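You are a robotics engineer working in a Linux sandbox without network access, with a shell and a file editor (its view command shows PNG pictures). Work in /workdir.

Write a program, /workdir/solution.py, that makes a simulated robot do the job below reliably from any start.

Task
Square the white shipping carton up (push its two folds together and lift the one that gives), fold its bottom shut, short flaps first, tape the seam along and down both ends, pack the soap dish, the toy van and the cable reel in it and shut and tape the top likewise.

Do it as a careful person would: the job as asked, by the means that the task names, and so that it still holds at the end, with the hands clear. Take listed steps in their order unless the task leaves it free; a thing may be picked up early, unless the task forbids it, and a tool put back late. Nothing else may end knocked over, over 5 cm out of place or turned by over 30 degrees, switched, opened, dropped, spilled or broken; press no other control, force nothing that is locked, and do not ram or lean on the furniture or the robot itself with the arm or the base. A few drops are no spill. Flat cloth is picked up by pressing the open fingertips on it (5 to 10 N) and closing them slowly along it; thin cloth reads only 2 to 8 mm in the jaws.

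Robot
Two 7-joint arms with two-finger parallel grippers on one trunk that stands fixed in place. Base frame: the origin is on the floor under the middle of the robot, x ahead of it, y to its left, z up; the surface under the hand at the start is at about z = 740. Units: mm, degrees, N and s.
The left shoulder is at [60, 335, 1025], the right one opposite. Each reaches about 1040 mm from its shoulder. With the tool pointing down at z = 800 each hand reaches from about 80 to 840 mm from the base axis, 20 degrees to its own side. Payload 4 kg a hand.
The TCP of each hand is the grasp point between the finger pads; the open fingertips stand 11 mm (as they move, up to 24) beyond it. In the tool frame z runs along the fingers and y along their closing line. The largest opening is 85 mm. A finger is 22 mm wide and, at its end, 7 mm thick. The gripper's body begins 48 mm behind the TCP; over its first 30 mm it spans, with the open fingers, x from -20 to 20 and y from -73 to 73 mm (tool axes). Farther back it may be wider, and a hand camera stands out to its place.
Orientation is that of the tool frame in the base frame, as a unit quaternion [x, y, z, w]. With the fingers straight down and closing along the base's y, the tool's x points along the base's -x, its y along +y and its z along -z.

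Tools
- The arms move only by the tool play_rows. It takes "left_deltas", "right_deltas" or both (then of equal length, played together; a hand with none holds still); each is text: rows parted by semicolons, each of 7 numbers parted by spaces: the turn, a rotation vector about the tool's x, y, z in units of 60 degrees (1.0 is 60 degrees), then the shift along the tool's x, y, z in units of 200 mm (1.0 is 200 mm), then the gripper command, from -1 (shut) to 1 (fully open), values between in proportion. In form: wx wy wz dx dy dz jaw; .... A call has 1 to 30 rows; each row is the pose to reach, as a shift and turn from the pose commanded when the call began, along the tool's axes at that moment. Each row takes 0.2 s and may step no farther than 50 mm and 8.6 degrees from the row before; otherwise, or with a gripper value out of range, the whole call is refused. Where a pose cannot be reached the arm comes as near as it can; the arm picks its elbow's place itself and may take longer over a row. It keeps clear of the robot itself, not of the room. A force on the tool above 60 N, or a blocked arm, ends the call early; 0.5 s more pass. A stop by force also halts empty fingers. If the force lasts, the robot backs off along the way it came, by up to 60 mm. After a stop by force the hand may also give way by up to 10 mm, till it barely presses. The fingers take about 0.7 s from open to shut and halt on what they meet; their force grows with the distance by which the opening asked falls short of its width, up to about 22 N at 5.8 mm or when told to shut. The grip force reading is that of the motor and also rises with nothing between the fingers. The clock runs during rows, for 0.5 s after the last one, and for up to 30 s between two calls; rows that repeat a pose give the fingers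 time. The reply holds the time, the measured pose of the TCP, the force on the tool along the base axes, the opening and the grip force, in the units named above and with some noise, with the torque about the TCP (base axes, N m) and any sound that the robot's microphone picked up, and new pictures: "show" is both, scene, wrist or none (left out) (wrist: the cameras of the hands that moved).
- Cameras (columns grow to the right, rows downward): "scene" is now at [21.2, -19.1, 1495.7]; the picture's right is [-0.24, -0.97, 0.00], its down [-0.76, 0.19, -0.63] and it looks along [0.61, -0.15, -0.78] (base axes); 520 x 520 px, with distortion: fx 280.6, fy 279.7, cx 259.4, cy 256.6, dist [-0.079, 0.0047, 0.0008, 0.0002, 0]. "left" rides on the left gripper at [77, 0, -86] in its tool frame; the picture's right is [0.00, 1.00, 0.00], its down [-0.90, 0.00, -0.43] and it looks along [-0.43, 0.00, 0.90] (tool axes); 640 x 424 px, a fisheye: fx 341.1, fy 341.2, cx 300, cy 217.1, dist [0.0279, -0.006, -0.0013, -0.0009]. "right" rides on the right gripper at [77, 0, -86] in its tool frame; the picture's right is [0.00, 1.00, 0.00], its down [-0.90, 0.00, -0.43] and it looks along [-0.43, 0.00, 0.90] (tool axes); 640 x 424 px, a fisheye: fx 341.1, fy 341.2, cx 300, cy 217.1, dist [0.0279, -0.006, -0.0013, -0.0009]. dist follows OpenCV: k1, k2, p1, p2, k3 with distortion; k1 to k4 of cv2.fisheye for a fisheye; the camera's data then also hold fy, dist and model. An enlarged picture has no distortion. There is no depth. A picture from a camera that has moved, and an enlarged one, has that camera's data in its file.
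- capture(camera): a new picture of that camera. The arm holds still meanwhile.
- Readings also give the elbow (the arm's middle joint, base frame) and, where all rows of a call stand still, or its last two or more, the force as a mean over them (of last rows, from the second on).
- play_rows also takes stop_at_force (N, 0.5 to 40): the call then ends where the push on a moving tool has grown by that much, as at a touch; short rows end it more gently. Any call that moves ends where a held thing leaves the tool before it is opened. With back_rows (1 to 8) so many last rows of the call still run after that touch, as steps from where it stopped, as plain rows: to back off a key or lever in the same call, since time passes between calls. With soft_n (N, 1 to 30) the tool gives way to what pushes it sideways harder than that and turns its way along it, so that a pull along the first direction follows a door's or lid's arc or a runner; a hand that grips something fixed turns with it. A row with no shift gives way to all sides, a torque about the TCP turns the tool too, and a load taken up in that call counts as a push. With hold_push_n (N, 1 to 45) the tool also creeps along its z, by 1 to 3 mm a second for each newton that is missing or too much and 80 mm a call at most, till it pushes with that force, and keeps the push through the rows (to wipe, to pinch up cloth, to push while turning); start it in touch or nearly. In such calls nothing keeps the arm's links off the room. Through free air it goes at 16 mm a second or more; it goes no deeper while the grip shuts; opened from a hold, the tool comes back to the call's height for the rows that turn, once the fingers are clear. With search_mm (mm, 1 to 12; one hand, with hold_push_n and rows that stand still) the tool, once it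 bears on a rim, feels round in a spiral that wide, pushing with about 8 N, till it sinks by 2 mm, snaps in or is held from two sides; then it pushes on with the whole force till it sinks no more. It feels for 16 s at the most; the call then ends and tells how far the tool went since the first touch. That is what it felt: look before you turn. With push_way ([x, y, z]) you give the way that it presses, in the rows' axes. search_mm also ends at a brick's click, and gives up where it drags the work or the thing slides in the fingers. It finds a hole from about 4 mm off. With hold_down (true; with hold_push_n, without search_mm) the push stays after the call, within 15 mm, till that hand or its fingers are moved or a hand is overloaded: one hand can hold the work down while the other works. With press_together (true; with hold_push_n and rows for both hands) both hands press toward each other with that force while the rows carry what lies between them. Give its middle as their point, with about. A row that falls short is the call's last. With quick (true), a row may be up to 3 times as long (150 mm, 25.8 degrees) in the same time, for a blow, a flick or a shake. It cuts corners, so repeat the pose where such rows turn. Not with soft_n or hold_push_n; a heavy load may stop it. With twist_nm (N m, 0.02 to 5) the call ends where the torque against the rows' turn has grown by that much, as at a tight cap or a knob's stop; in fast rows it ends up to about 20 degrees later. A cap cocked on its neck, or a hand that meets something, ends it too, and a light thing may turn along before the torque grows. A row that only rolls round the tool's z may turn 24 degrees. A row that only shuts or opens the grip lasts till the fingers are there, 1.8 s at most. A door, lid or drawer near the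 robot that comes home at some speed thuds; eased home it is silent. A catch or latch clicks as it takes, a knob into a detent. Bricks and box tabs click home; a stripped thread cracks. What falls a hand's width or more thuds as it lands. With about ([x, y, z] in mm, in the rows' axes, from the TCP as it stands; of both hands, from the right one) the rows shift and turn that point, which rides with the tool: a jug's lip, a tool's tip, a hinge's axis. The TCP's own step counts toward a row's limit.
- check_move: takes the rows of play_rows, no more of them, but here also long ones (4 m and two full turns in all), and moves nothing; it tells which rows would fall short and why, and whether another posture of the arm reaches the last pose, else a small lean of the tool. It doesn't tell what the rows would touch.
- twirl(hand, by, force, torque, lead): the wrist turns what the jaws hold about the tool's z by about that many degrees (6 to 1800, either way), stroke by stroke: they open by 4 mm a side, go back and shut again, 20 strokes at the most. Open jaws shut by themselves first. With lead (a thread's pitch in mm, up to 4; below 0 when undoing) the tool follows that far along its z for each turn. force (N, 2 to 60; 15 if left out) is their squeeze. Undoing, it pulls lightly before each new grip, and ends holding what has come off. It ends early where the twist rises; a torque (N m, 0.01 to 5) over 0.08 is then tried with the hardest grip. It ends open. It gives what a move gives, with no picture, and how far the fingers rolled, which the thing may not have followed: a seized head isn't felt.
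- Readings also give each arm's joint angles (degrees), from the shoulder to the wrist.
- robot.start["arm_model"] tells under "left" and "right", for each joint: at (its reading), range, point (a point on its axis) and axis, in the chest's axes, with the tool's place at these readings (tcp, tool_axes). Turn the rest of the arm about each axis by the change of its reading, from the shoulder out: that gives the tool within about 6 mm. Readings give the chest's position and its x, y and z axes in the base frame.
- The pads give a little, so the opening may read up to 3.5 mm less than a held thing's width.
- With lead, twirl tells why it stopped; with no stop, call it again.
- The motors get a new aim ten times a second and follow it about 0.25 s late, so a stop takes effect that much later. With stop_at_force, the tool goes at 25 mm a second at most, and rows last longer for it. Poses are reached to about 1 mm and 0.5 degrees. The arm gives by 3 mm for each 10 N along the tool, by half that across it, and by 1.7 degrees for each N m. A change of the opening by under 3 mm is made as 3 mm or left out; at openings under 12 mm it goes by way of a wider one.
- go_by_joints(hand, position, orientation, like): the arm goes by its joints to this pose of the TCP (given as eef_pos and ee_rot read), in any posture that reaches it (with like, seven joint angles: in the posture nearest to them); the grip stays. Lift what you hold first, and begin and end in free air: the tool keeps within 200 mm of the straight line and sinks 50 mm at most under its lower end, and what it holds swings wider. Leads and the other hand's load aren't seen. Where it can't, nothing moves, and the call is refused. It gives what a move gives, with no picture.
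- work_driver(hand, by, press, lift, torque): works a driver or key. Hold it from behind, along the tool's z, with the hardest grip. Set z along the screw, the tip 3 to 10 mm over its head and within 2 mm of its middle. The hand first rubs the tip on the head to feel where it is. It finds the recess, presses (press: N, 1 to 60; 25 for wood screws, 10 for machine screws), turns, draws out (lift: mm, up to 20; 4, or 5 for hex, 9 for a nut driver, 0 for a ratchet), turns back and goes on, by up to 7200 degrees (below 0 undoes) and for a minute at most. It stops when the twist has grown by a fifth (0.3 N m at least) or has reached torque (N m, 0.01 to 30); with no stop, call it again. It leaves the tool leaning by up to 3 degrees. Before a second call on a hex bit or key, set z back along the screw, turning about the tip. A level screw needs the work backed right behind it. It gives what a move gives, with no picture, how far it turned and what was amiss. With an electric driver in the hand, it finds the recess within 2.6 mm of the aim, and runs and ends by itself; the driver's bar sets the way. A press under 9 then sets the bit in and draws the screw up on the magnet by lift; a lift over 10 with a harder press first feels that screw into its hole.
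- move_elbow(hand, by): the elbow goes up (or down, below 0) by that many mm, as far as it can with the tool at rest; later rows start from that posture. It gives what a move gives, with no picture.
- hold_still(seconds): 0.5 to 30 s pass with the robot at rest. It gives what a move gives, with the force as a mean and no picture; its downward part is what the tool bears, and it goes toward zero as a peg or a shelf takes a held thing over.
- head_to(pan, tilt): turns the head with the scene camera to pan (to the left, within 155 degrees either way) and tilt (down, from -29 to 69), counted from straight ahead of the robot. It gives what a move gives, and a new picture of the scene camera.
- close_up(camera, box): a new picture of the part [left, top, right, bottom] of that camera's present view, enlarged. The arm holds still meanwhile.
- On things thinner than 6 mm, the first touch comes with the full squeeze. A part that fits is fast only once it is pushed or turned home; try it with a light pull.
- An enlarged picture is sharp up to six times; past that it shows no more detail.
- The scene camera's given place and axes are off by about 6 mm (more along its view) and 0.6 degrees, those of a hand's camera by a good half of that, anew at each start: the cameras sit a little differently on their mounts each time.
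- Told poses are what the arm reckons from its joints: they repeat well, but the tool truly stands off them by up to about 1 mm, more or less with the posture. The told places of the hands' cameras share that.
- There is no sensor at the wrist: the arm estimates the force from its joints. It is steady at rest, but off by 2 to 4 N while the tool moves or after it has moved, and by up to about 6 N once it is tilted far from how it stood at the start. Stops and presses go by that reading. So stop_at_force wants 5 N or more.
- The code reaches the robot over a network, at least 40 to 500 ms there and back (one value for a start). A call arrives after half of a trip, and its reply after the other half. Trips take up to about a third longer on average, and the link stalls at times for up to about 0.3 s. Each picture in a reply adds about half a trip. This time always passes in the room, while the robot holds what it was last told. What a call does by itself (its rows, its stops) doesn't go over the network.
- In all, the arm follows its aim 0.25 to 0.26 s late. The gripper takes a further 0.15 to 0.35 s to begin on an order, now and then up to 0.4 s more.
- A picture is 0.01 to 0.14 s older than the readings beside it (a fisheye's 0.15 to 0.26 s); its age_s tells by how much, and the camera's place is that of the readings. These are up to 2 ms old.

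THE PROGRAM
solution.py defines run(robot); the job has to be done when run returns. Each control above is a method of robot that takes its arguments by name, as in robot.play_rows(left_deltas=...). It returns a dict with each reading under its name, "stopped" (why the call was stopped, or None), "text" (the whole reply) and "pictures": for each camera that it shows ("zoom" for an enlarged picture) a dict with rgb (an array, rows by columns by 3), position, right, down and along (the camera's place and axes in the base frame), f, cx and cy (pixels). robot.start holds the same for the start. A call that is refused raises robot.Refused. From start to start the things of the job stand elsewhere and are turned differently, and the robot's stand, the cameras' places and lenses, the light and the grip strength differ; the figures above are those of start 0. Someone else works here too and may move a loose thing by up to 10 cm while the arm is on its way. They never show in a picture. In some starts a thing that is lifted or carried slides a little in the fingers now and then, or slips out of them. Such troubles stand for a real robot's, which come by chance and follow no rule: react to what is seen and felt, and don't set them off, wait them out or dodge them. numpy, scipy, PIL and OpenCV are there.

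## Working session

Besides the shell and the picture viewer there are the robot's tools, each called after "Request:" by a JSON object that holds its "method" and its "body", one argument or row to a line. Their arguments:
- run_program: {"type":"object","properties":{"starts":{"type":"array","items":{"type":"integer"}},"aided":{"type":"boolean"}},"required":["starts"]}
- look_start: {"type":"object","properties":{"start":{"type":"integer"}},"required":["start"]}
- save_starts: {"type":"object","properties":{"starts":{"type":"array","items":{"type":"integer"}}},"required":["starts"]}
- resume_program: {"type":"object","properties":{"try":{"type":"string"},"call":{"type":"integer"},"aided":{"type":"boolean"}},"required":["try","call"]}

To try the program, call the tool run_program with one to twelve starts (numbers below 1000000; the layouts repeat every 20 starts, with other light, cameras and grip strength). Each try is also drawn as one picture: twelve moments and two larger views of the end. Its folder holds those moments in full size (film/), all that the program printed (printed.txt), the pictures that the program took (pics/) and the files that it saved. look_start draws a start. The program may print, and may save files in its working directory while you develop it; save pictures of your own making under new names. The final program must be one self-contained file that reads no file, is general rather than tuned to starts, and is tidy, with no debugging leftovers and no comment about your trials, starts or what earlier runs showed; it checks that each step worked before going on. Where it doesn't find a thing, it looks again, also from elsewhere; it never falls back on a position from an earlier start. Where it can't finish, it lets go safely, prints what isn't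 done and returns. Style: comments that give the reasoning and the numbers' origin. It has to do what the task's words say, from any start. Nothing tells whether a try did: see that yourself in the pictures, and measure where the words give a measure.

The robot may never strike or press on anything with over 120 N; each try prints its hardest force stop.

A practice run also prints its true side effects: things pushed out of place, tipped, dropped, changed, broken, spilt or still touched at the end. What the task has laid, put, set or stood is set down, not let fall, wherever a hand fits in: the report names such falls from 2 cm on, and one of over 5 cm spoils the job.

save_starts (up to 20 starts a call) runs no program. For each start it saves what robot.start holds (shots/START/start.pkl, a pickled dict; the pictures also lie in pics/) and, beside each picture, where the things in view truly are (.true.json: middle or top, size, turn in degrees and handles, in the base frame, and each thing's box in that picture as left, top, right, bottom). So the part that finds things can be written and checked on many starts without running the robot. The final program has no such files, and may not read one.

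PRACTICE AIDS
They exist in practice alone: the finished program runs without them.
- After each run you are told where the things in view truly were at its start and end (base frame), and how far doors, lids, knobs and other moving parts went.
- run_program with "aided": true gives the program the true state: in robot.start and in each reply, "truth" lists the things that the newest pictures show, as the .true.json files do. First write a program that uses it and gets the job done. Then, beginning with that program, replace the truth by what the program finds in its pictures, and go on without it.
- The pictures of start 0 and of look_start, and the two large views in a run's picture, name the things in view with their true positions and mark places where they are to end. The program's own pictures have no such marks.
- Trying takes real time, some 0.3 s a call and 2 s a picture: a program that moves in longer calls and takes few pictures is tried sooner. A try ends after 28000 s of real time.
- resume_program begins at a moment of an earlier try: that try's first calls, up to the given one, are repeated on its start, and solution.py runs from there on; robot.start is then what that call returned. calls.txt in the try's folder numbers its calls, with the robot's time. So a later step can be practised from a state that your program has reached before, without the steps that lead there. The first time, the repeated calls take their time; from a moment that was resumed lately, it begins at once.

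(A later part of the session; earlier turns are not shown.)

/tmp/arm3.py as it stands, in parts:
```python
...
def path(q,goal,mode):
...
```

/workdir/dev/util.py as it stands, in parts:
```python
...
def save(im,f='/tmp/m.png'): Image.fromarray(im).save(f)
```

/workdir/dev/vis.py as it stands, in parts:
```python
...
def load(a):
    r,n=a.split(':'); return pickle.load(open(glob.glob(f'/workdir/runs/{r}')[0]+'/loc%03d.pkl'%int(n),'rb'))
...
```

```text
truly, at the end (base frame, mm): white shipping carton middle [463.0, 12.0, 792.0], turned -138.0 degrees; blue tape gun middle [427.0, 390.0, 769.0], turned 15.0 degrees; picking board middle [427.0, -305.0, 744.0], turned -102.0 degrees; white shipping carton left top flap middle [462.0, 107.0, 839.0], turned to 90.0 degrees (shut 90.0, open 0.0); white shipping carton back top flap middle [386.0, 88.0, 843.0], turned to 90.3 degrees (shut 90.0, open 0.0)
truly, parts that move: white shipping carton left top flap turns from 90 (shut) to 0 (open) degrees: 0 at the start, 0 to 148.9 on the way, 90 at the end; white shipping carton front top flap turns from 90 (shut) to 0 (open) degrees: 0 at the start, -74.8 to 90.3 on the way, 90.3 at the end; white shipping carton left wall turns from 90 (shut) to 0 (open) degrees: 2 at the start, 2 to 135 on the way, 87.8 at the end; white shipping carton back top flap turns from 90 (shut) to 0 (open) degrees: 0 at the start, -73.1 to 90.3 on the way, 90.3 at the end; white shipping carton back wall turns from 90 (shut) to 0 (open) degrees: 178 at the start, 45 to 178 on the way, 92.2 at the end; white shipping carton left bottom flap turns from 90 (shut) to 0 (open) degrees: 0 at the start, 0 to 152.7 on the way, 89.7 at the end; white shipping carton front bottom flap turns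 from 90 (shut) to 0 (open) degrees: 0 at the start, 0 to 90.4 on the way, 90.2 at the end; white shipping carton right top flap turns from 90 (shut) to 0 (open) degrees: -0 at the start, -0.1 to 146.2 on the way, 90.1 at the end
Trouble: the cable reel was not caught
The carton is packed, and shut and taped at both ends.

start 140: the program ran to its end; ended at 1081 s after 482 calls; force stops 0; side effects: none; picture: runs/065_start140/film.png
truly, at the start (base frame, mm): soap dish middle [538.0, -370.0, 760.0], turned -170.0 degrees; white shipping carton inside top [429.0, 131.0, 813.0], turned -89.0 degrees; toy van middle [523.0, -286.0, 767.0], turned -170.0 degrees; cable reel middle [509.0, -212.0, 764.0], turned -170.0 degrees; white shipping carton left wall middle [473.0, 162.0, 748.0], turned to 2.0 degrees (shut 90.0, open 0.0); white shipping carton left bottom flap middle [391.0, 160.0, 748.0], turned to 0.0 degrees (shut 90.0, open 0.0); white shipping carton front bottom flap middle [387.0, 130.0, 742.0], turned to 0.0 degrees (shut 90.0, open 0.0); white shipping carton left top flap middle [555.0, 164.0, 748.0], turned to 0.0 degrees (shut 90.0, open 0.0); white shipping carton front top flap middle [560.0, 134.0, 742.0], turned to 0.0 degrees (shut 90.0, open 0.0); white shipping carton back wall middle [476.0, -8.0, 751.0], turned to 178.0 degrees (shut 90.0, open 0.0); white shipping carton back bottom flap middle [390.0, -10.0, 751.0], turned to 0.0 degrees (shut 90.0, open 0.0); white shipping carton back top flap middle [563.0, -6.0, 751.0], turned to 0.0 degrees (shut 90.0, open 0.0); blue tape gun middle [516.0, 356.0, 769.0], turned 11.0 degrees; picking board middle [523.0, -286.0, 744.0], turned -170.0 degrees
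truly, at the end (base frame, mm): white shipping carton middle [471.0, 11.0, 792.0], turned -138.0 degrees; blue tape gun middle [520.0, 358.0, 769.0], turned 12.0 degrees; white shipping carton left top flap middle [471.0, 105.0, 839.0], turned to 90.3 degrees (shut 90.0, open 0.0); white shipping carton back top flap middle [394.0, 87.0, 843.0], turned to 90.4 degrees (shut 90.0, open 0.0); picking board middle [523.0, -286.0, 744.0], turned -170.0 degrees
truly, parts that move: white shipping carton left wall turns from 90 (shut) to 0 (open) degrees: 2 at the start, 2 to 135 on the way, 87.2 at the end; white shipping carton left bottom flap turns from 90 (shut) to 0 (open) degrees: 0 at the start, 0 to 150.8 on the way, 89.7 at the end; white shipping carton front bottom flap turns from 90 (shut) to 0 (open) degrees: 0 at the start, 0 to 90.4 on the way, 90.2 at the end; white shipping carton left top flap turns from 90 (shut) to 0 (open) degrees: 0 at the start, -1 to 147.2 on the way, 90.3 at the end; white shipping carton front top flap turns from 90 (shut) to 0 (open) degrees: 0 at the start, -76.1 to 90.4 on the way, 90.3 at the end; white shipping carton back wall turns from 90 (shut) to 0 (open) degrees: 178 at the start, 45 to 178 on the way, 92.8 at the end; white shipping carton back bottom flap turns from 90 (shut) to 0 (open) degrees: 0 at the start, 0 to 90.4 on the way, 90 at the end; white shipping carton back top flap turns from 90 (shut) to 0 (open) degrees: 0 at the start, -73.8 to 90.4 on the way, 90.4 at the end
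Trouble: stopped in row 11 (left hand): the held thing left the tool; the commanded pose is now the measured one
The carton is packed, and shut and taped at both ends.
```

```bash
cd /workdir && cmp solution.py /tmp/final_065.py && echo same && wc -l solution.py && ls runs | grep 065 && cat dev/tapes2.py
```

```text
same
1721 solution.py
065_start129
065_start130
065_start131
065_start132
065_start133
065_start134
065_start135
065_start136
065_start137
065_start138
065_start139
065_start140
"""tapes2.py RUN [starts] -> /tmp/m.png: the last tape-check views (bottom L,R, top L,R) of each start, from pics/"""
import sys,glob,json,os
from PIL import Image, ImageDraw
def pairs(r):
    out=[]
    for f in sorted(glob.glob(r+'/pics/*_left.json'), key=lambda f:int(os.path.basename(f).split('_')[0])):
        n=int(os.path.basename(f).split('_')[0]); g=f'{r}/pics/{n+1:03d}_right.json'
        if not os.path.exists(g): continue
        d=json.load(open(f)); a=d['along']
        if a[0]<-0.33 and a[1]<-0.3 and -0.78<a[2]<-0.745: out.append((d['position'][2]>1075,f[:-4]+'png',g[:-4]+'png'))
    return out
if __name__=='__main__':
    runs=sorted(glob.glob(f'/workdir/runs/{sys.argv[1]}_*'),key=lambda r:int(r.split('start')[-1]))
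    if len(sys.argv)>2: runs=[r for r in runs if r.split('start')[-1] in sys.argv[2:]]
    w,h=230,195; W=Image.new('RGB',(8*w,h*((len(runs)+1)//2)))
    for n,r in enumerate(runs):
        p=pairs(r); print(r.split('/')[-1],[(b,os.path.basename(l)[:-9]) for b,l,_ in p])
        for j,bottom in enumerate((True,False)):
            q=[x for x in p if x[0]==bottom]
            for k,f in enumerate(q[-1][1:] if q else ()):
                im=Image.open(f).convert('RGB').crop((130,70,470,360)).resize((w-2,h-2)); ImageDraw.Draw(im).text((2,2),r.split('/')[-1],fill=(255,0,255)); W.paste(im,((n%2*4+2*j+k)*w,n//2*h))
    W.save('/tmp/m.png')
```

```bash
cd /workdir && python3 dev/tapes2.py 065; ls -la /tmp/m.png; python3 -c "
from PIL import Image
print(Image.open('/tmp/m.png').size)"
```

```text
065_start129 [(True, '198'), (False, '441')]
065_start130 [(True, '222'), (False, '512')]
065_start131 [(True, '266'), (False, '560')]
065_start132 [(True, '205'), (False, '459')]
065_start133 [(True, '308'), (False, '560')]
065_start134 [(True, '211'), (False, '462')]
065_start135 [(True, '278'), (False, '575')]
065_start136 [(True, '198'), (False, '441')]
065_start137 [(True, '208'), (False, '503')]
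065_start138 [(True, '203'), (False, '458')]
065_start139 [(True, '205'), (False, '484')]
065_start140 [(True, '195'), (False, '520')]
-rw-r--r-- 1 agent agent 3019741 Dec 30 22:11 /tmp/m.png
(1840, 1170)
```

View /tmp/m.png

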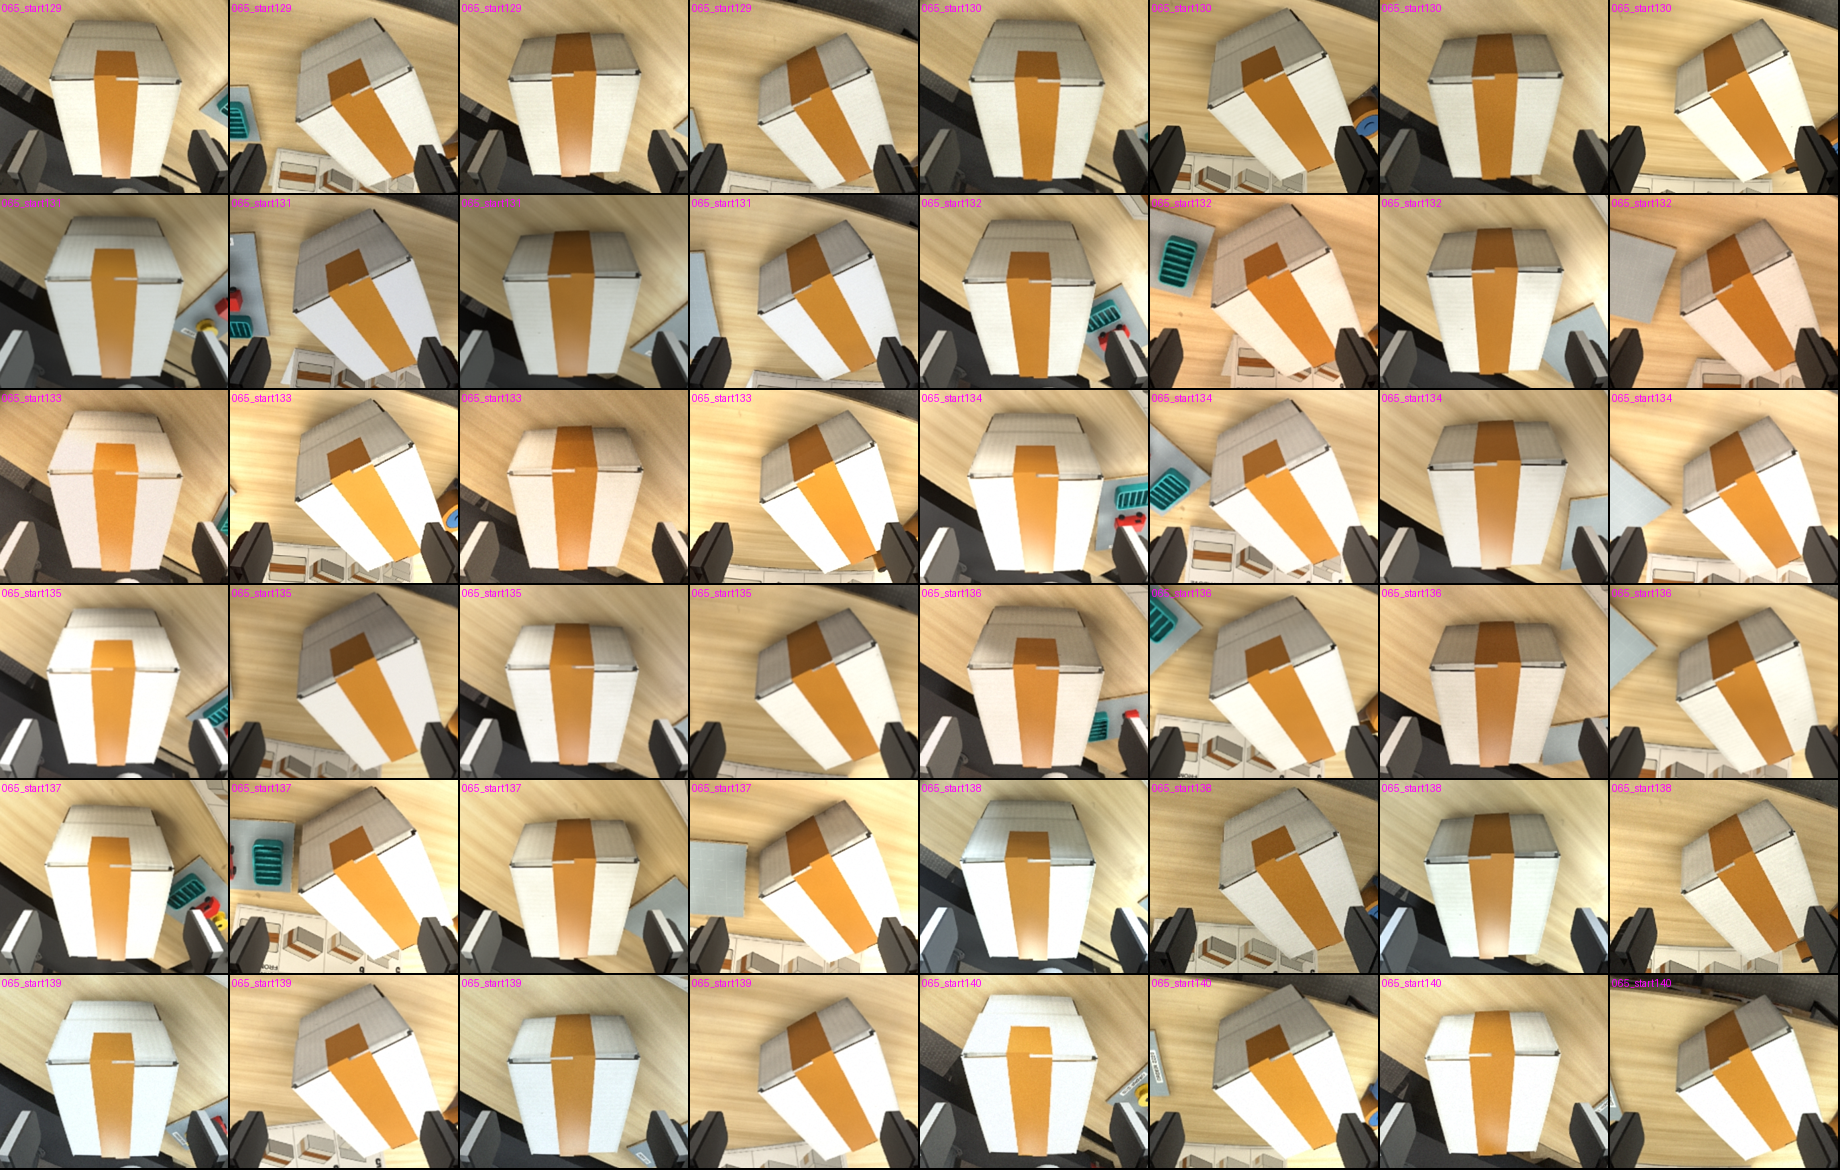

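```bash
cd /workdir && ls runs/065_start137 runs/065_start137/film; for s in 129 130 131 132 133 134 135 136 137 138 139 140; do echo "== $s"; cat runs/065_start$s/printed.txt | tail -n 8; done
```

```text
runs/065_start137:
calls.txt
film
film.png
pics
printed.txt
solution.py

runs/065_start137/film:
00_0s.png
01_30s.png
02_77s.png
03_121s.png
04_209s.png
05_278s.png
06_458s.png
07_567s.png
08_619s.png
09_766s.png
10_790s.png
11_928s.png
== 129
The carton is packed, and shut and taped at both ends.
== 130
Trouble: the soap dish was not caught
The carton is packed, and shut and taped at both ends.
== 131
Trouble: stopped in row 9 (left hand): the held thing left the tool; the commanded pose is now the measured one
Trouble: stopped in row 8 (left hand): the held thing left the tool; the commanded pose is now the measured one
The carton is packed, and shut and taped at both ends.
== 132
The carton is packed, and shut and taped at both ends.
== 133
Trouble: the tape tore on the way
The carton is packed, and shut and taped at both ends.
== 134
The carton is packed, and shut and taped at both ends.
== 135
Trouble: stopped in row 17 (left hand): the held thing left the tool; the commanded pose is now the measured one
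Trouble: stopped in row 9 (left hand): the held thing left the tool; the commanded pose is now the measured one
The carton is packed, and shut and taped at both ends.
== 136
The carton is packed, and shut and taped at both ends.
== 137
Trouble: stopped in row 11 (right hand): the held thing left the tool; the commanded pose is now the measured one
The carton is packed, and shut and taped at both ends.
== 138
The carton is packed, and shut and taped at both ends.
== 139
Trouble: the cable reel was not caught
The carton is packed, and shut and taped at both ends.
== 140
Trouble: stopped in row 11 (left hand): the held thing left the tool; the commanded pose is now the measured one
The carton is packed, and shut and taped at both ends.
```

View /workdir/runs/065_start137/film.png

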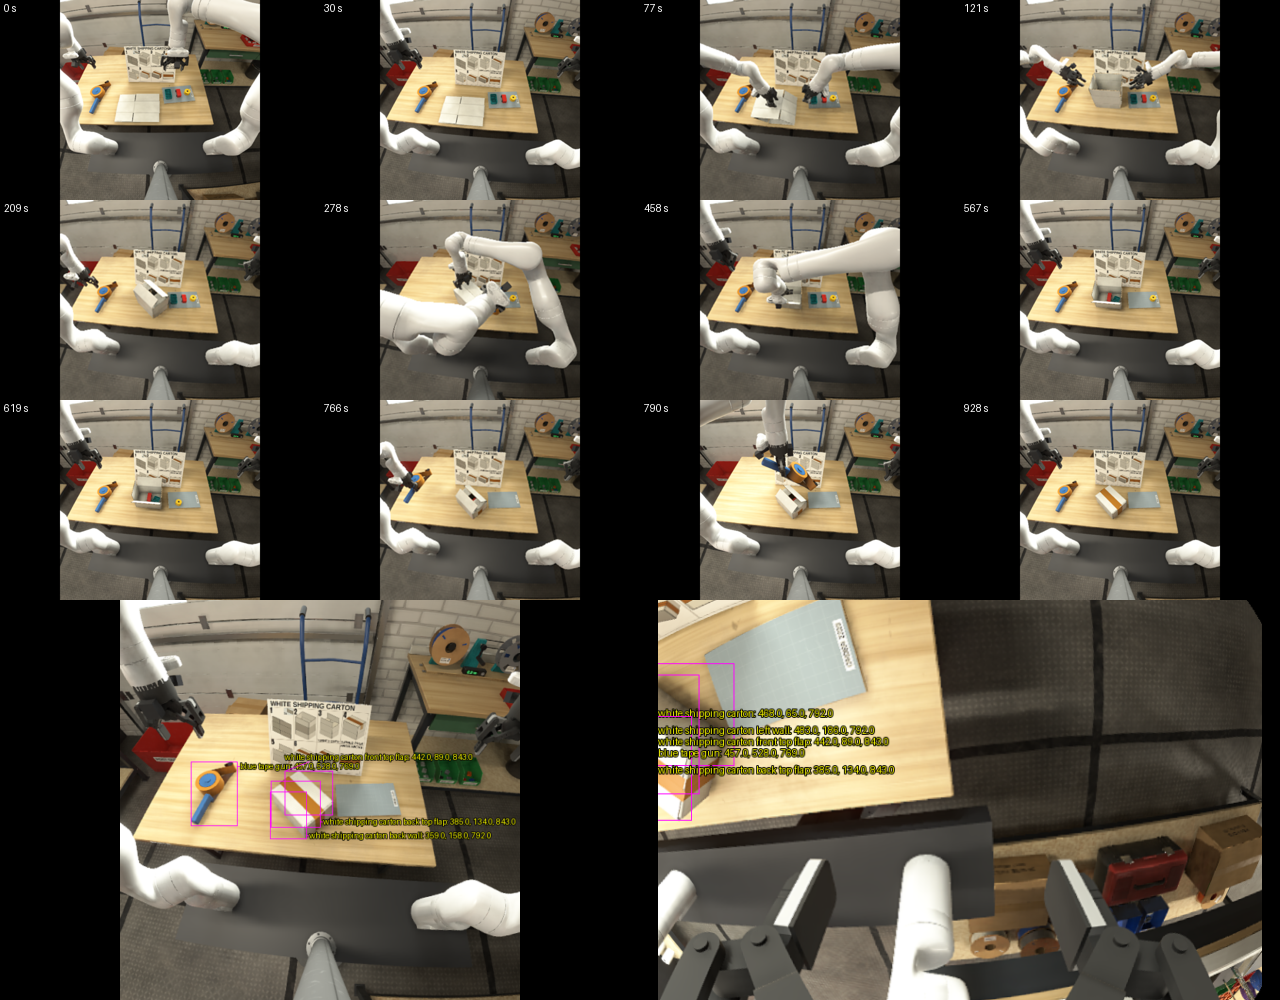

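```bash
cd /workdir && cat > /tmp/ends.py <<'EOF'
import glob
from PIL import Image, ImageDraw
runs=sorted(glob.glob('/workdir/runs/065_*'))
w,h=400,270
W=Image.new('RGB',(4*w,6*h))
for n,r in enumerate(runs):
    fs=sorted(glob.glob(r+'/film/*.png'))
    for k,f in enumerate((fs[1],fs[-1])):
        im=Image.open(f).convert('RGB'); s=im.size[0]/520
        im=im.crop((int(20*s),int(110*s),int(500*s),int(434*s))).resize((w-2,h-2))
        ImageDraw.Draw(im).text((2,2),r.split('/')[-1]+' '+f.split('/')[-1],fill=(255,0,255))
        W.paste(im,((n%2*2+k)*w,n//2*h))
W.save('/tmp/ends.png')
EOF
python3 /tmp/ends.py; grep -n "def pack" -A75 src/*.py | sed -n 1,170p
```

```text
src/h_pack.py:164:    def pack(self, thing):
src/h_pack.py-165-        if not (self.taken is thing and self.has_ended_inside(thing)):
src/h_pack.py-166-            self.pick(thing)
src/h_pack.py-167-            self.set_down(thing)
src/h_pack.py-168-            if not any(self.is_inside(thing, view) for view in self.hands.look(*HANDS)):
src/h_pack.py-169-                raise Trouble(f"the {thing.name} is not to be seen in the carton")
src/h_pack.py-170-        del self.places[thing]
src/h_pack.py-171-
src/h_pack.py-172-
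```

View /tmp/ends.png

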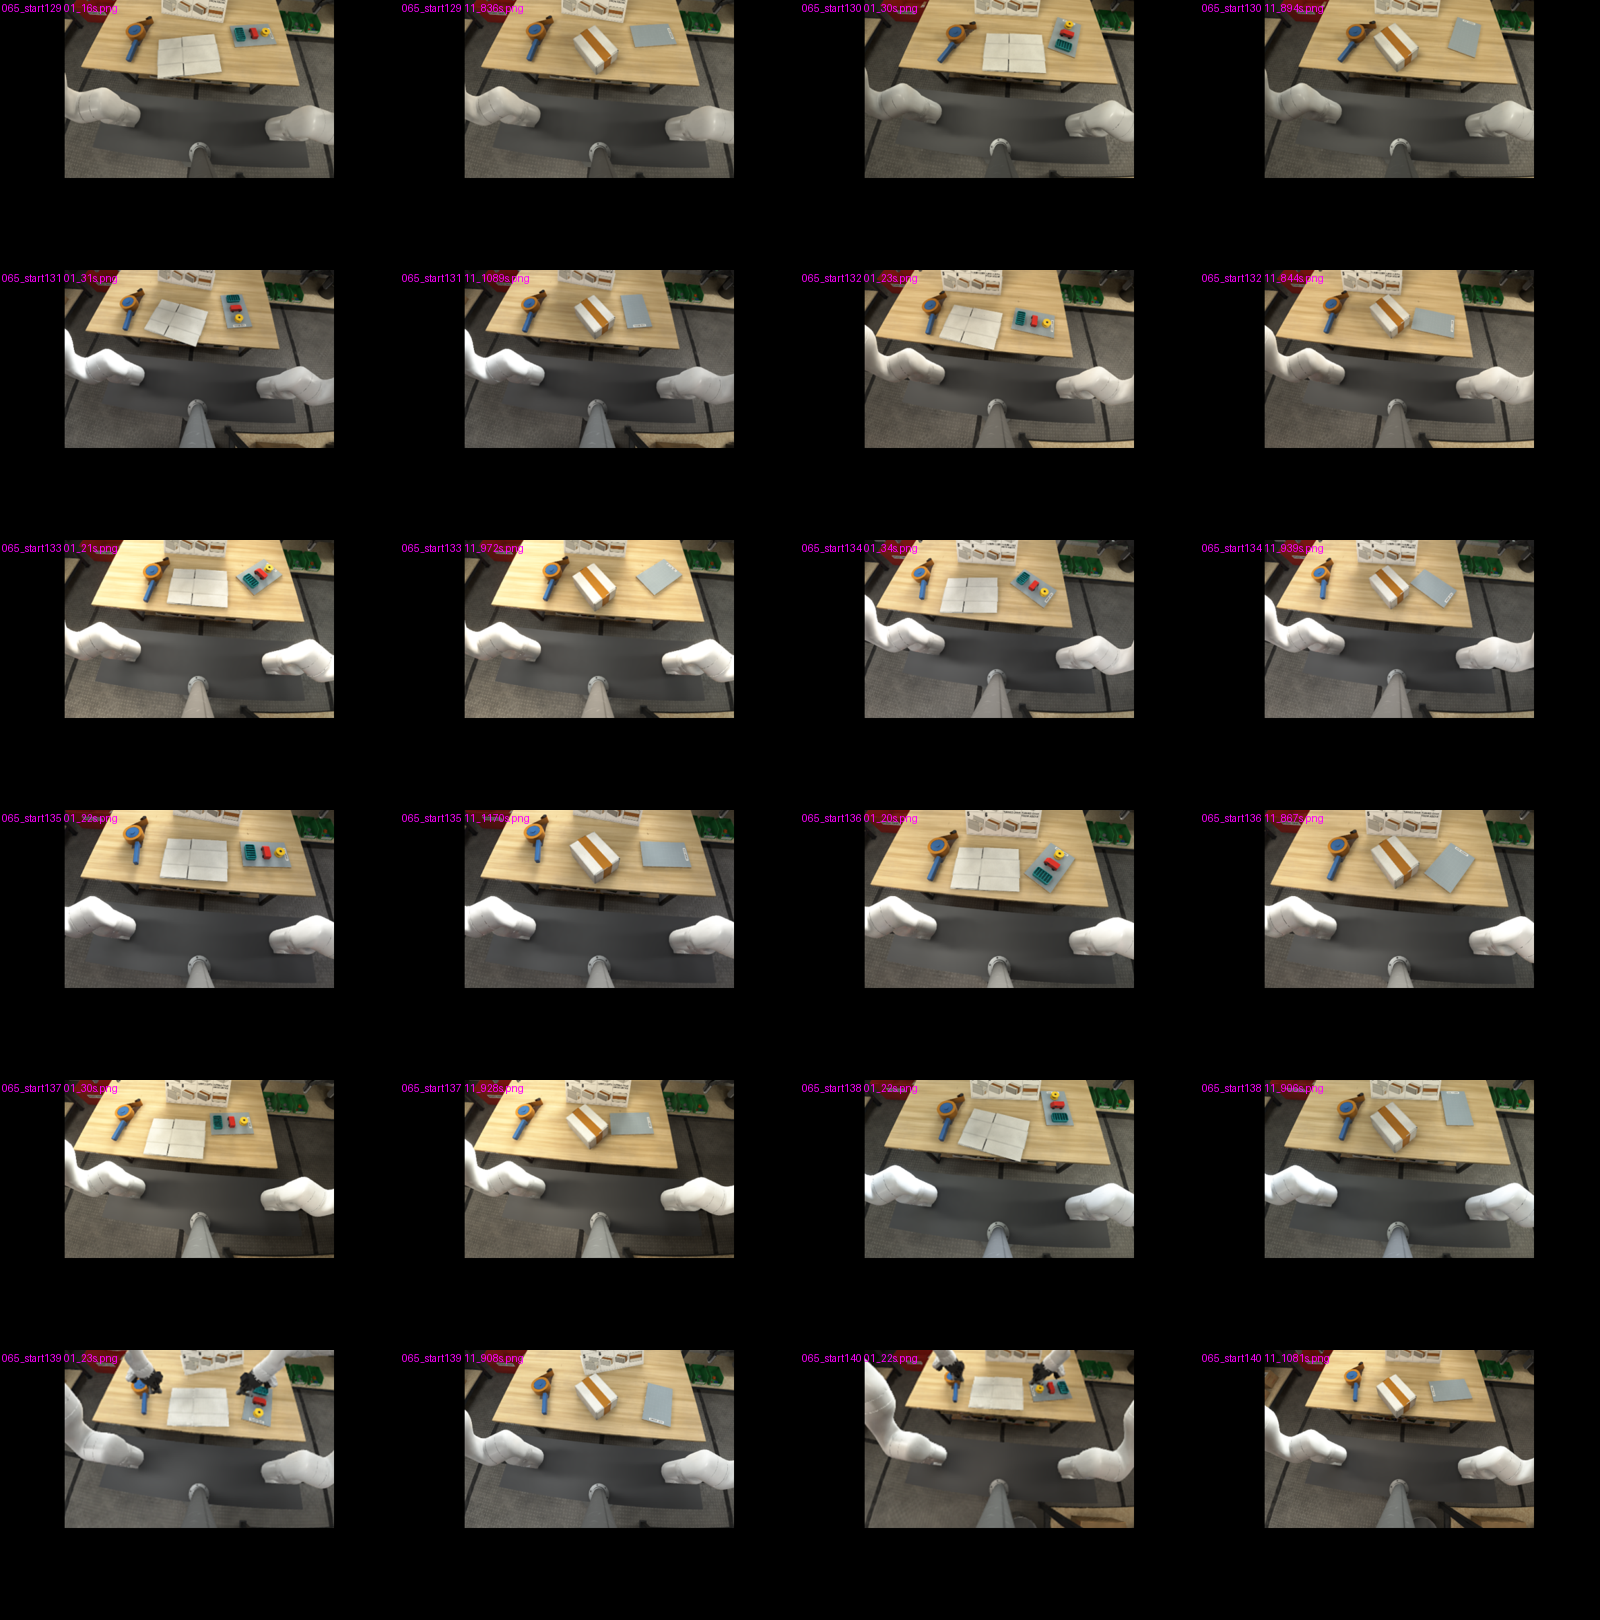

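```bash
cd /workdir && cat src/h_pack.py; grep -n "" runs/065_start130/calls.txt | sed -n 1,5p; wc -l runs/065_start130/calls.txt; ls runs/065_start130/pics | sed -n 440,640p | grep png | tr '\n' ' '
```

```text
# ---------------------------------------------------------------- packing

FLOOR = 7       # the inside of the shut bottom, above the table

# For each of the goods: its width in the jaws, the fingertips' height above its foot, the
# hand's tilt toward its camera, where it is lowered (along and across the carton), the
# camera's heading there (from the carton's), and how far it is then slid along.
Packing = namedtuple("Packing", "width tips tilt spot camera slide")
# The hand's linkage is 136 mm wide, so upright it stays within 30 mm of the middle. The van
# pushes the dish on toward one end, and the reel gets to the other in a leaning hand. The
# van, the tallest, ends in the middle, where the short flaps don't dip.
PACKING = {DISH: Packing(54, 4, 0, (-31, -16), 90, 0),
           VAN: Packing(32, 7, 0, (28, -16), 90, -28),
           REEL: Packing(48, 6, 15, (66, 10), 205, 0)}


class Packer:
    """The right hand takes the goods into the open carton, which the left hand watches."""

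    def __init__(self, hands, scene, carton):
        self.hands, self.scene, self.carton = hands, scene, carton
        self.places = {}        # where the goods that are still to pack were last seen
        self.taken = None       # the one that has left its place

    @staticmethod
    def holding(thing, foot, camera, opening):
        """The pose that holds a thing with the middle of its foot at a point."""
        how = PACKING[thing]
        axes = leaning(heading(camera), how.tilt, heading(camera))
        return {"right": Pose(foot + Z * (how.tips + fingertip(how.width)), axes, opening)}

    def on_board(self, thing, place, height, opening):
        """Of the two ways round, the one that turns the camera away from the carton."""
        foot = table_frame(place)[0] + Z * (BOARD + height)
        away = heading_of(foot - self.carton.frame()[0])
        first = away if thing is REEL else away + wrap(place[2] - away, 180)
        camera = camera_side("right", foot, first)
        if thing is not REEL:
            camera = first if abs(camera - first) < 10 else first + 180
        return self.holding(thing, foot, camera, opening)

    def in_carton(self, thing, u, height, opening=0, place=None):
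        how, place = PACKING[thing], self.carton.place if place is None else place
        origin, along, across = table_frame(place)
        foot = origin + along * u + across * how.spot[1] + Z * (FLOOR + height)
        return self.holding(thing, foot, place[2] + how.camera, opening)

    def hover(self, thing, opening):
        """Looks at a thing and at its neighbours from above, and returns its place."""
        self.places[thing] = self.scene.approach(
            thing, self.places[thing], lambda place: self.on_board(thing, place, 140, opening))
        for other in self.places.keys() - {thing}:
            seen = locate(self.scene.views, other, self.places[other], 120)
            if seen is not None:
                self.places[other] = seen
        return self.places[thing]

    def has_room(self, thing, place, opening):
        """Whether the fingers, 12.5 mm thick, keep 5 mm from the other goods."""
        origin, along, across = table_frame(place)
        outside = opening / 2 + 12.5
        corners = origin + block((-PAD, 0, PAD), (-outside, outside), (0,)) @ [along, across, Z]
        hulls = [cv2.convexHull(other.solids(self.places[other])[0][:, :2].astype(np.float32))
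                 for other in self.places.keys() - {thing}]
        return all(cv2.pointPolygonTest(hull, (x, y), True) < -5
                   for hull in hulls for x, y, _ in corners)

    def push_out(self, thing, place):
        """Pushes a crowded thing along its length, with half-open fingers against its end,
        till they will fit beside it."""
        hands, width = self.hands, PACKING[thing].width
        behind = thing.shape[0][:, 0].max() + PAD + 10
        for shift in sorted(range(-85, 86, 10), key=abs):
            way = np.sign(shift) * heading(place[2])
            start, end = place - behind * way, place + abs(shift) * way
            if self.has_room(thing, start, width - 22) and self.has_room(thing, end, width + 22):
                break
        else:
            raise Trouble(f"there is no room round the {thing.name}")
        low = self.on_board(thing, start, 0, width - 22)
        hands.travel(all_moved(low, 50 * Z))
        if hands.go(low, stop_at_force=10):
            raise Trouble(f"there is no room behind the {thing.name}")
        hands.go(40, all_moved(low, (abs(shift) + 15) * way), all_moved(low, abs(shift) * way))
        self.places[thing] = end

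    def pick(self, thing):
        hands, width = self.hands, PACKING[thing].width
        hands.park("right")
        place = self.hover(thing, width + 22)
        if not self.has_room(thing, place, width + 22):
            self.push_out(thing, place)
            place = self.hover(thing, width + 22)
        hands.travel(self.on_board(thing, place, 140, width + 22))
        hands.go(self.on_board(thing, place, 45, width + 22))
        blocked = hands.go(self.on_board(thing, place, 0, width + 22), stop_at_force=10)
        if blocked or not 20 < hands.grip("right", 0) < width + 10:
            hands.grip("right", width + 22)
            raise Trouble(f"the {thing.name} was not caught")
        hands.laden.add("right")
        self.taken = thing
        hands.go(80, self.on_board(thing, place, 50, 0))

    def let_go(self):
        hands = self.hands
        hands.laden.discard("right")
        hands.grip("right", hands.pose("right").opening + 10)
        hands.go(40, {"right": moved(hands.aim["right"], 30 * Z)})

    def put_back(self):
        thing, place = self.taken, self.places[self.taken]
        self.hands.travel(self.on_board(thing, place, 50, 0))
        self.hands.go(self.on_board(thing, place, -25, 0), stop_at_force=7)
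        self.let_go()
        self.taken = None

    def over_carton(self, thing, opening):
        def stance(place):
            watch = moved(self.carton.flap_poses(place, True, 0, 90)["left"], 110 * Z)
            return {"left": watch._replace(opening=85),
                    **self.in_carton(thing, PACKING[thing].spot[0], 190, opening, place)}

        self.carton.approach(stance)

    def lower(self, thing, u):
        """Down till the thing stands. Returns how far above the floor its foot was due."""
        goal = self.in_carton(thing, u, -25)
        if not self.hands.go(goal, stop_at_force=7):
            raise Trouble(f"the {thing.name} did not meet the carton's floor")
        return self.hands.pose("right").position[2] - goal["right"].position[2] - 25

    def set_down(self, thing):
        hands, how = self.hands, PACKING[thing]
        self.over_carton(thing, 0)
        for u in how.spot[0] + vec(0, -6, 6):   # it may meet a neighbour, or the hand a flap
            hands.go(120, self.in_carton(thing, u, 55))
            height = self.lower(thing, u)
            if height < 18:
                break
        else:
            raise Trouble(f"something is in the {thing.name}'s way")
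        if how.slide:
            hands.go(30, *(self.in_carton(thing, u + way, height + 3) for way in (0, how.slide)))
            self.lower(thing, u + how.slide)
        self.let_go()
        hands.go(150, self.in_carton(thing, u + how.slide, 190, hands.aim["right"].opening))

    def is_inside(self, thing, view):
        """Whether 3 square centimetres of its colour show in the carton."""
        origin, along, across = table_frame(self.carton.place)
        grid = block(range(-95, 96, 5), range(-65, 66, 5), (FLOOR + 20,)) @ [along, across, Z]
        return (view.sample(thing.colour, (origin + grid)[None]) > 0.5).sum() * 25 > 300

    def has_ended_inside(self, thing):
        """Looks for a thing that is neither at its old place nor in the hand."""
        self.over_carton(thing, 85)
        if any(self.is_inside(thing, view) for view in self.scene.views):
            return True
        self.places[thing] = self.scene.find(thing, self.places[thing], 450)
        centre, along, across = self.carton.frame()
        off = table_frame(self.places[thing])[0] - centre
        return abs(off @ along) < END and abs(off @ across) < SIDE

    def pack(self, thing):
        if not (self.taken is thing and self.has_ended_inside(thing)):
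            self.pick(thing)
            self.set_down(thing)
            if not any(self.is_inside(thing, view) for view in self.hands.look(*HANDS)):
                raise Trouble(f"the {thing.name} is not to be seen in the carton")
        del self.places[thing]


1:1 5.9 s play_rows
2:2 6.7 s play_rows
3:3 8.0 s go_by_joints
4:4 9.2 s go_by_joints
5:5 10.4 s go_by_joints
469 runs/065_start130/calls.txt
```

```bash
cd /workdir && cat > /tmp/inside.py <<'EOF'
import glob,os,json
import numpy as np, cv2
from PIL import Image, ImageDraw
runs=sorted(glob.glob('/workdir/runs/065_*'))
w,h=460,305
W=Image.new('RGB',(4*w,3*h))
for n,r in enumerate(runs):
    fs=sorted(glob.glob(r+'/pics/*_left.json'), key=lambda f:int(os.path.basename(f).split('_')[0]))
    best=None
    for f in fs[len(fs)//2:]:
        im=cv2.imread(f[:-4]+'png'); hsv=cv2.cvtColor(im,cv2.COLOR_BGR2HSV).astype(int)
        c=hsv[60:380,160:460]
        H,S,V=c[...,0],c[...,1],c[...,2]
        teal=((H>78)&(H<100)&(S>110)&(V>40)).sum(); red=(((H<6)|(H>172))&(S>140)&(V>60)).sum(); yel=((H>20)&(H<33)&(S>160)&(V>90)).sum()
        if min(teal,red,yel)>250: best=f
    print(r,best)
    if best:
        im=Image.open(best[:-4]+'png').convert('RGB').resize((w-2,h-2))
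        ImageDraw.Draw(im).text((2,2),r.split('/')[-1]+' '+os.path.basename(best),fill=(255,0,255))
        W.paste(im,(n%4*w,n//4*h))
W.save('/tmp/inside.png')
EOF
python3 /tmp/inside.py
```

```text
/workdir/runs/065_start129 None
/workdir/runs/065_start130 None
/workdir/runs/065_start131 None
/workdir/runs/065_start132 None
/workdir/runs/065_start133 None
/workdir/runs/065_start134 None
/workdir/runs/065_start135 None
/workdir/runs/065_start136 None
/workdir/runs/065_start137 None
/workdir/runs/065_start138 None
/workdir/runs/065_start139 None
/workdir/runs/065_start140 None
```

View /tmp/inside.png

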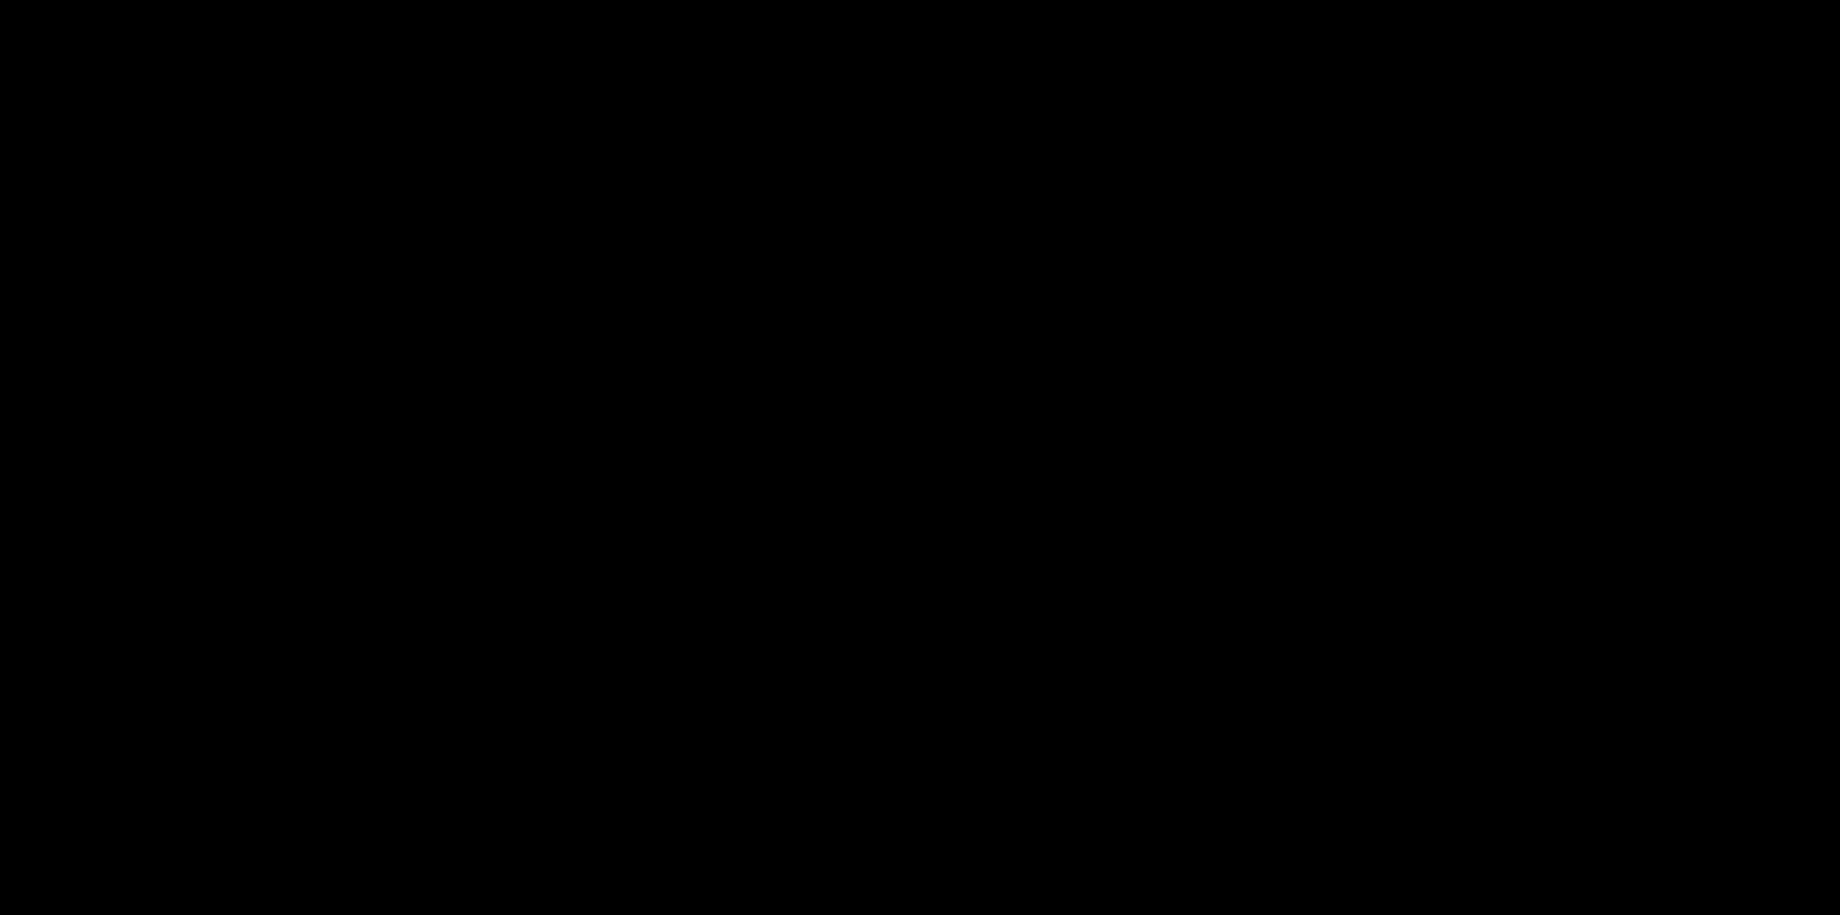

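```bash
cd /workdir && cat > /tmp/seq.py <<'EOF'
import glob,os,sys
from PIL import Image, ImageDraw
r=sys.argv[1]; a,b=int(sys.argv[2]),int(sys.argv[3])
fs=[f for f in sorted(glob.glob(r+'/pics/*.png'), key=lambda f:int(os.path.basename(f).split('_')[0])) if a<=int(os.path.basename(f).split('_')[0])<=b and ('left' in f or 'right' in f)]
w,h=200,133; C=9
W=Image.new('RGB',(C*w,h*((len(fs)+C-1)//C)))
for n,f in enumerate(fs):
    im=Image.open(f).convert('RGB').resize((w-2,h-2)); ImageDraw.Draw(im).text((2,2),os.path.basename(f),fill=(255,0,255)); W.paste(im,(n%C*w,n//C*h))
W.save('/tmp/seq.png'); print(len(fs),W.size)
EOF
python3 /tmp/seq.py runs/065_start129 250 360
```

```text
21 (1800, 399)
```

View /tmp/seq.png

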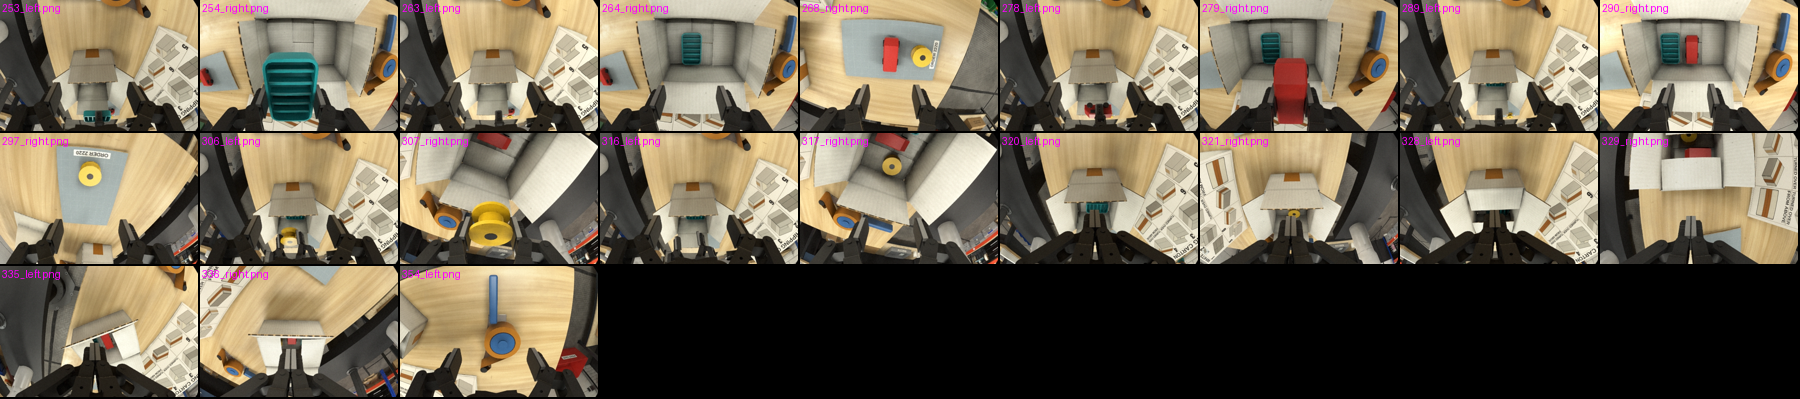

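```bash
cd /workdir && cat > /tmp/inside.py <<'EOF'
import glob,os,json
import numpy as np, cv2
from PIL import Image, ImageDraw
runs=sorted(glob.glob('/workdir/runs/065_*'))
ref=[json.load(open(f'/workdir/runs/065_start129/pics/{n}_right.json')) for n in (290,317)]
w,h=300,200
W=Image.new('RGB',(6*w,4*h))
for n,r in enumerate(runs):
    fs=sorted(glob.glob(r+'/pics/*_right.json'), key=lambda f:int(os.path.basename(f).split('_')[0]))
    for k,q in enumerate(ref):
        c=[f for f in fs if np.dot(json.load(open(f))['along'],q['along'])>0.985 and abs(json.load(open(f))['position'][2]-q['position'][2])<12]
        print(r[-3:],k,[os.path.basename(f)[:-11] for f in c])
        if c:
            im=Image.open(c[-1][:-4]+'png').convert('RGB').resize((w-2,h-2))
            ImageDraw.Draw(im).text((2,2),r.split('/')[-1]+' '+os.path.basename(c[-1]),fill=(255,0,255))
            W.paste(im,((n%3*2+k)*w,n//3*h))
W.save('/tmp/inside.png')
EOF
python3 /tmp/inside.py
```

```text
129 0 ['254', '264', '279', '290']
129 1 ['307', '317']
130 0 ['308', '317', '333', '345']
130 1 ['366', '377']
131 0 ['322', '331', '349', '361']
131 1 ['375', '385']
132 0 ['261', '271', '286', '298']
132 1 ['314', '324']
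133 0 ['364', '373', '389', '401']
133 1 ['419', '431']
134 0 ['268', '278', '294', '306']
134 1 ['321', '330']
135 0 ['333', '342', '357', '368']
135 1 ['385', '394']
136 0 ['255', '265', '281', '293']
136 1 ['308', '317']
137 0 ['267', '276', '293', '305']
137 1 ['343', '361', '371']
138 0 ['260', '270', '286', '298']
138 1 ['317', '328']
139 0 ['262', '272', '290', '302']
139 1 ['343', '352']
140 0 ['251', '261', '276', '287']
140 1 ['306', '316']
```

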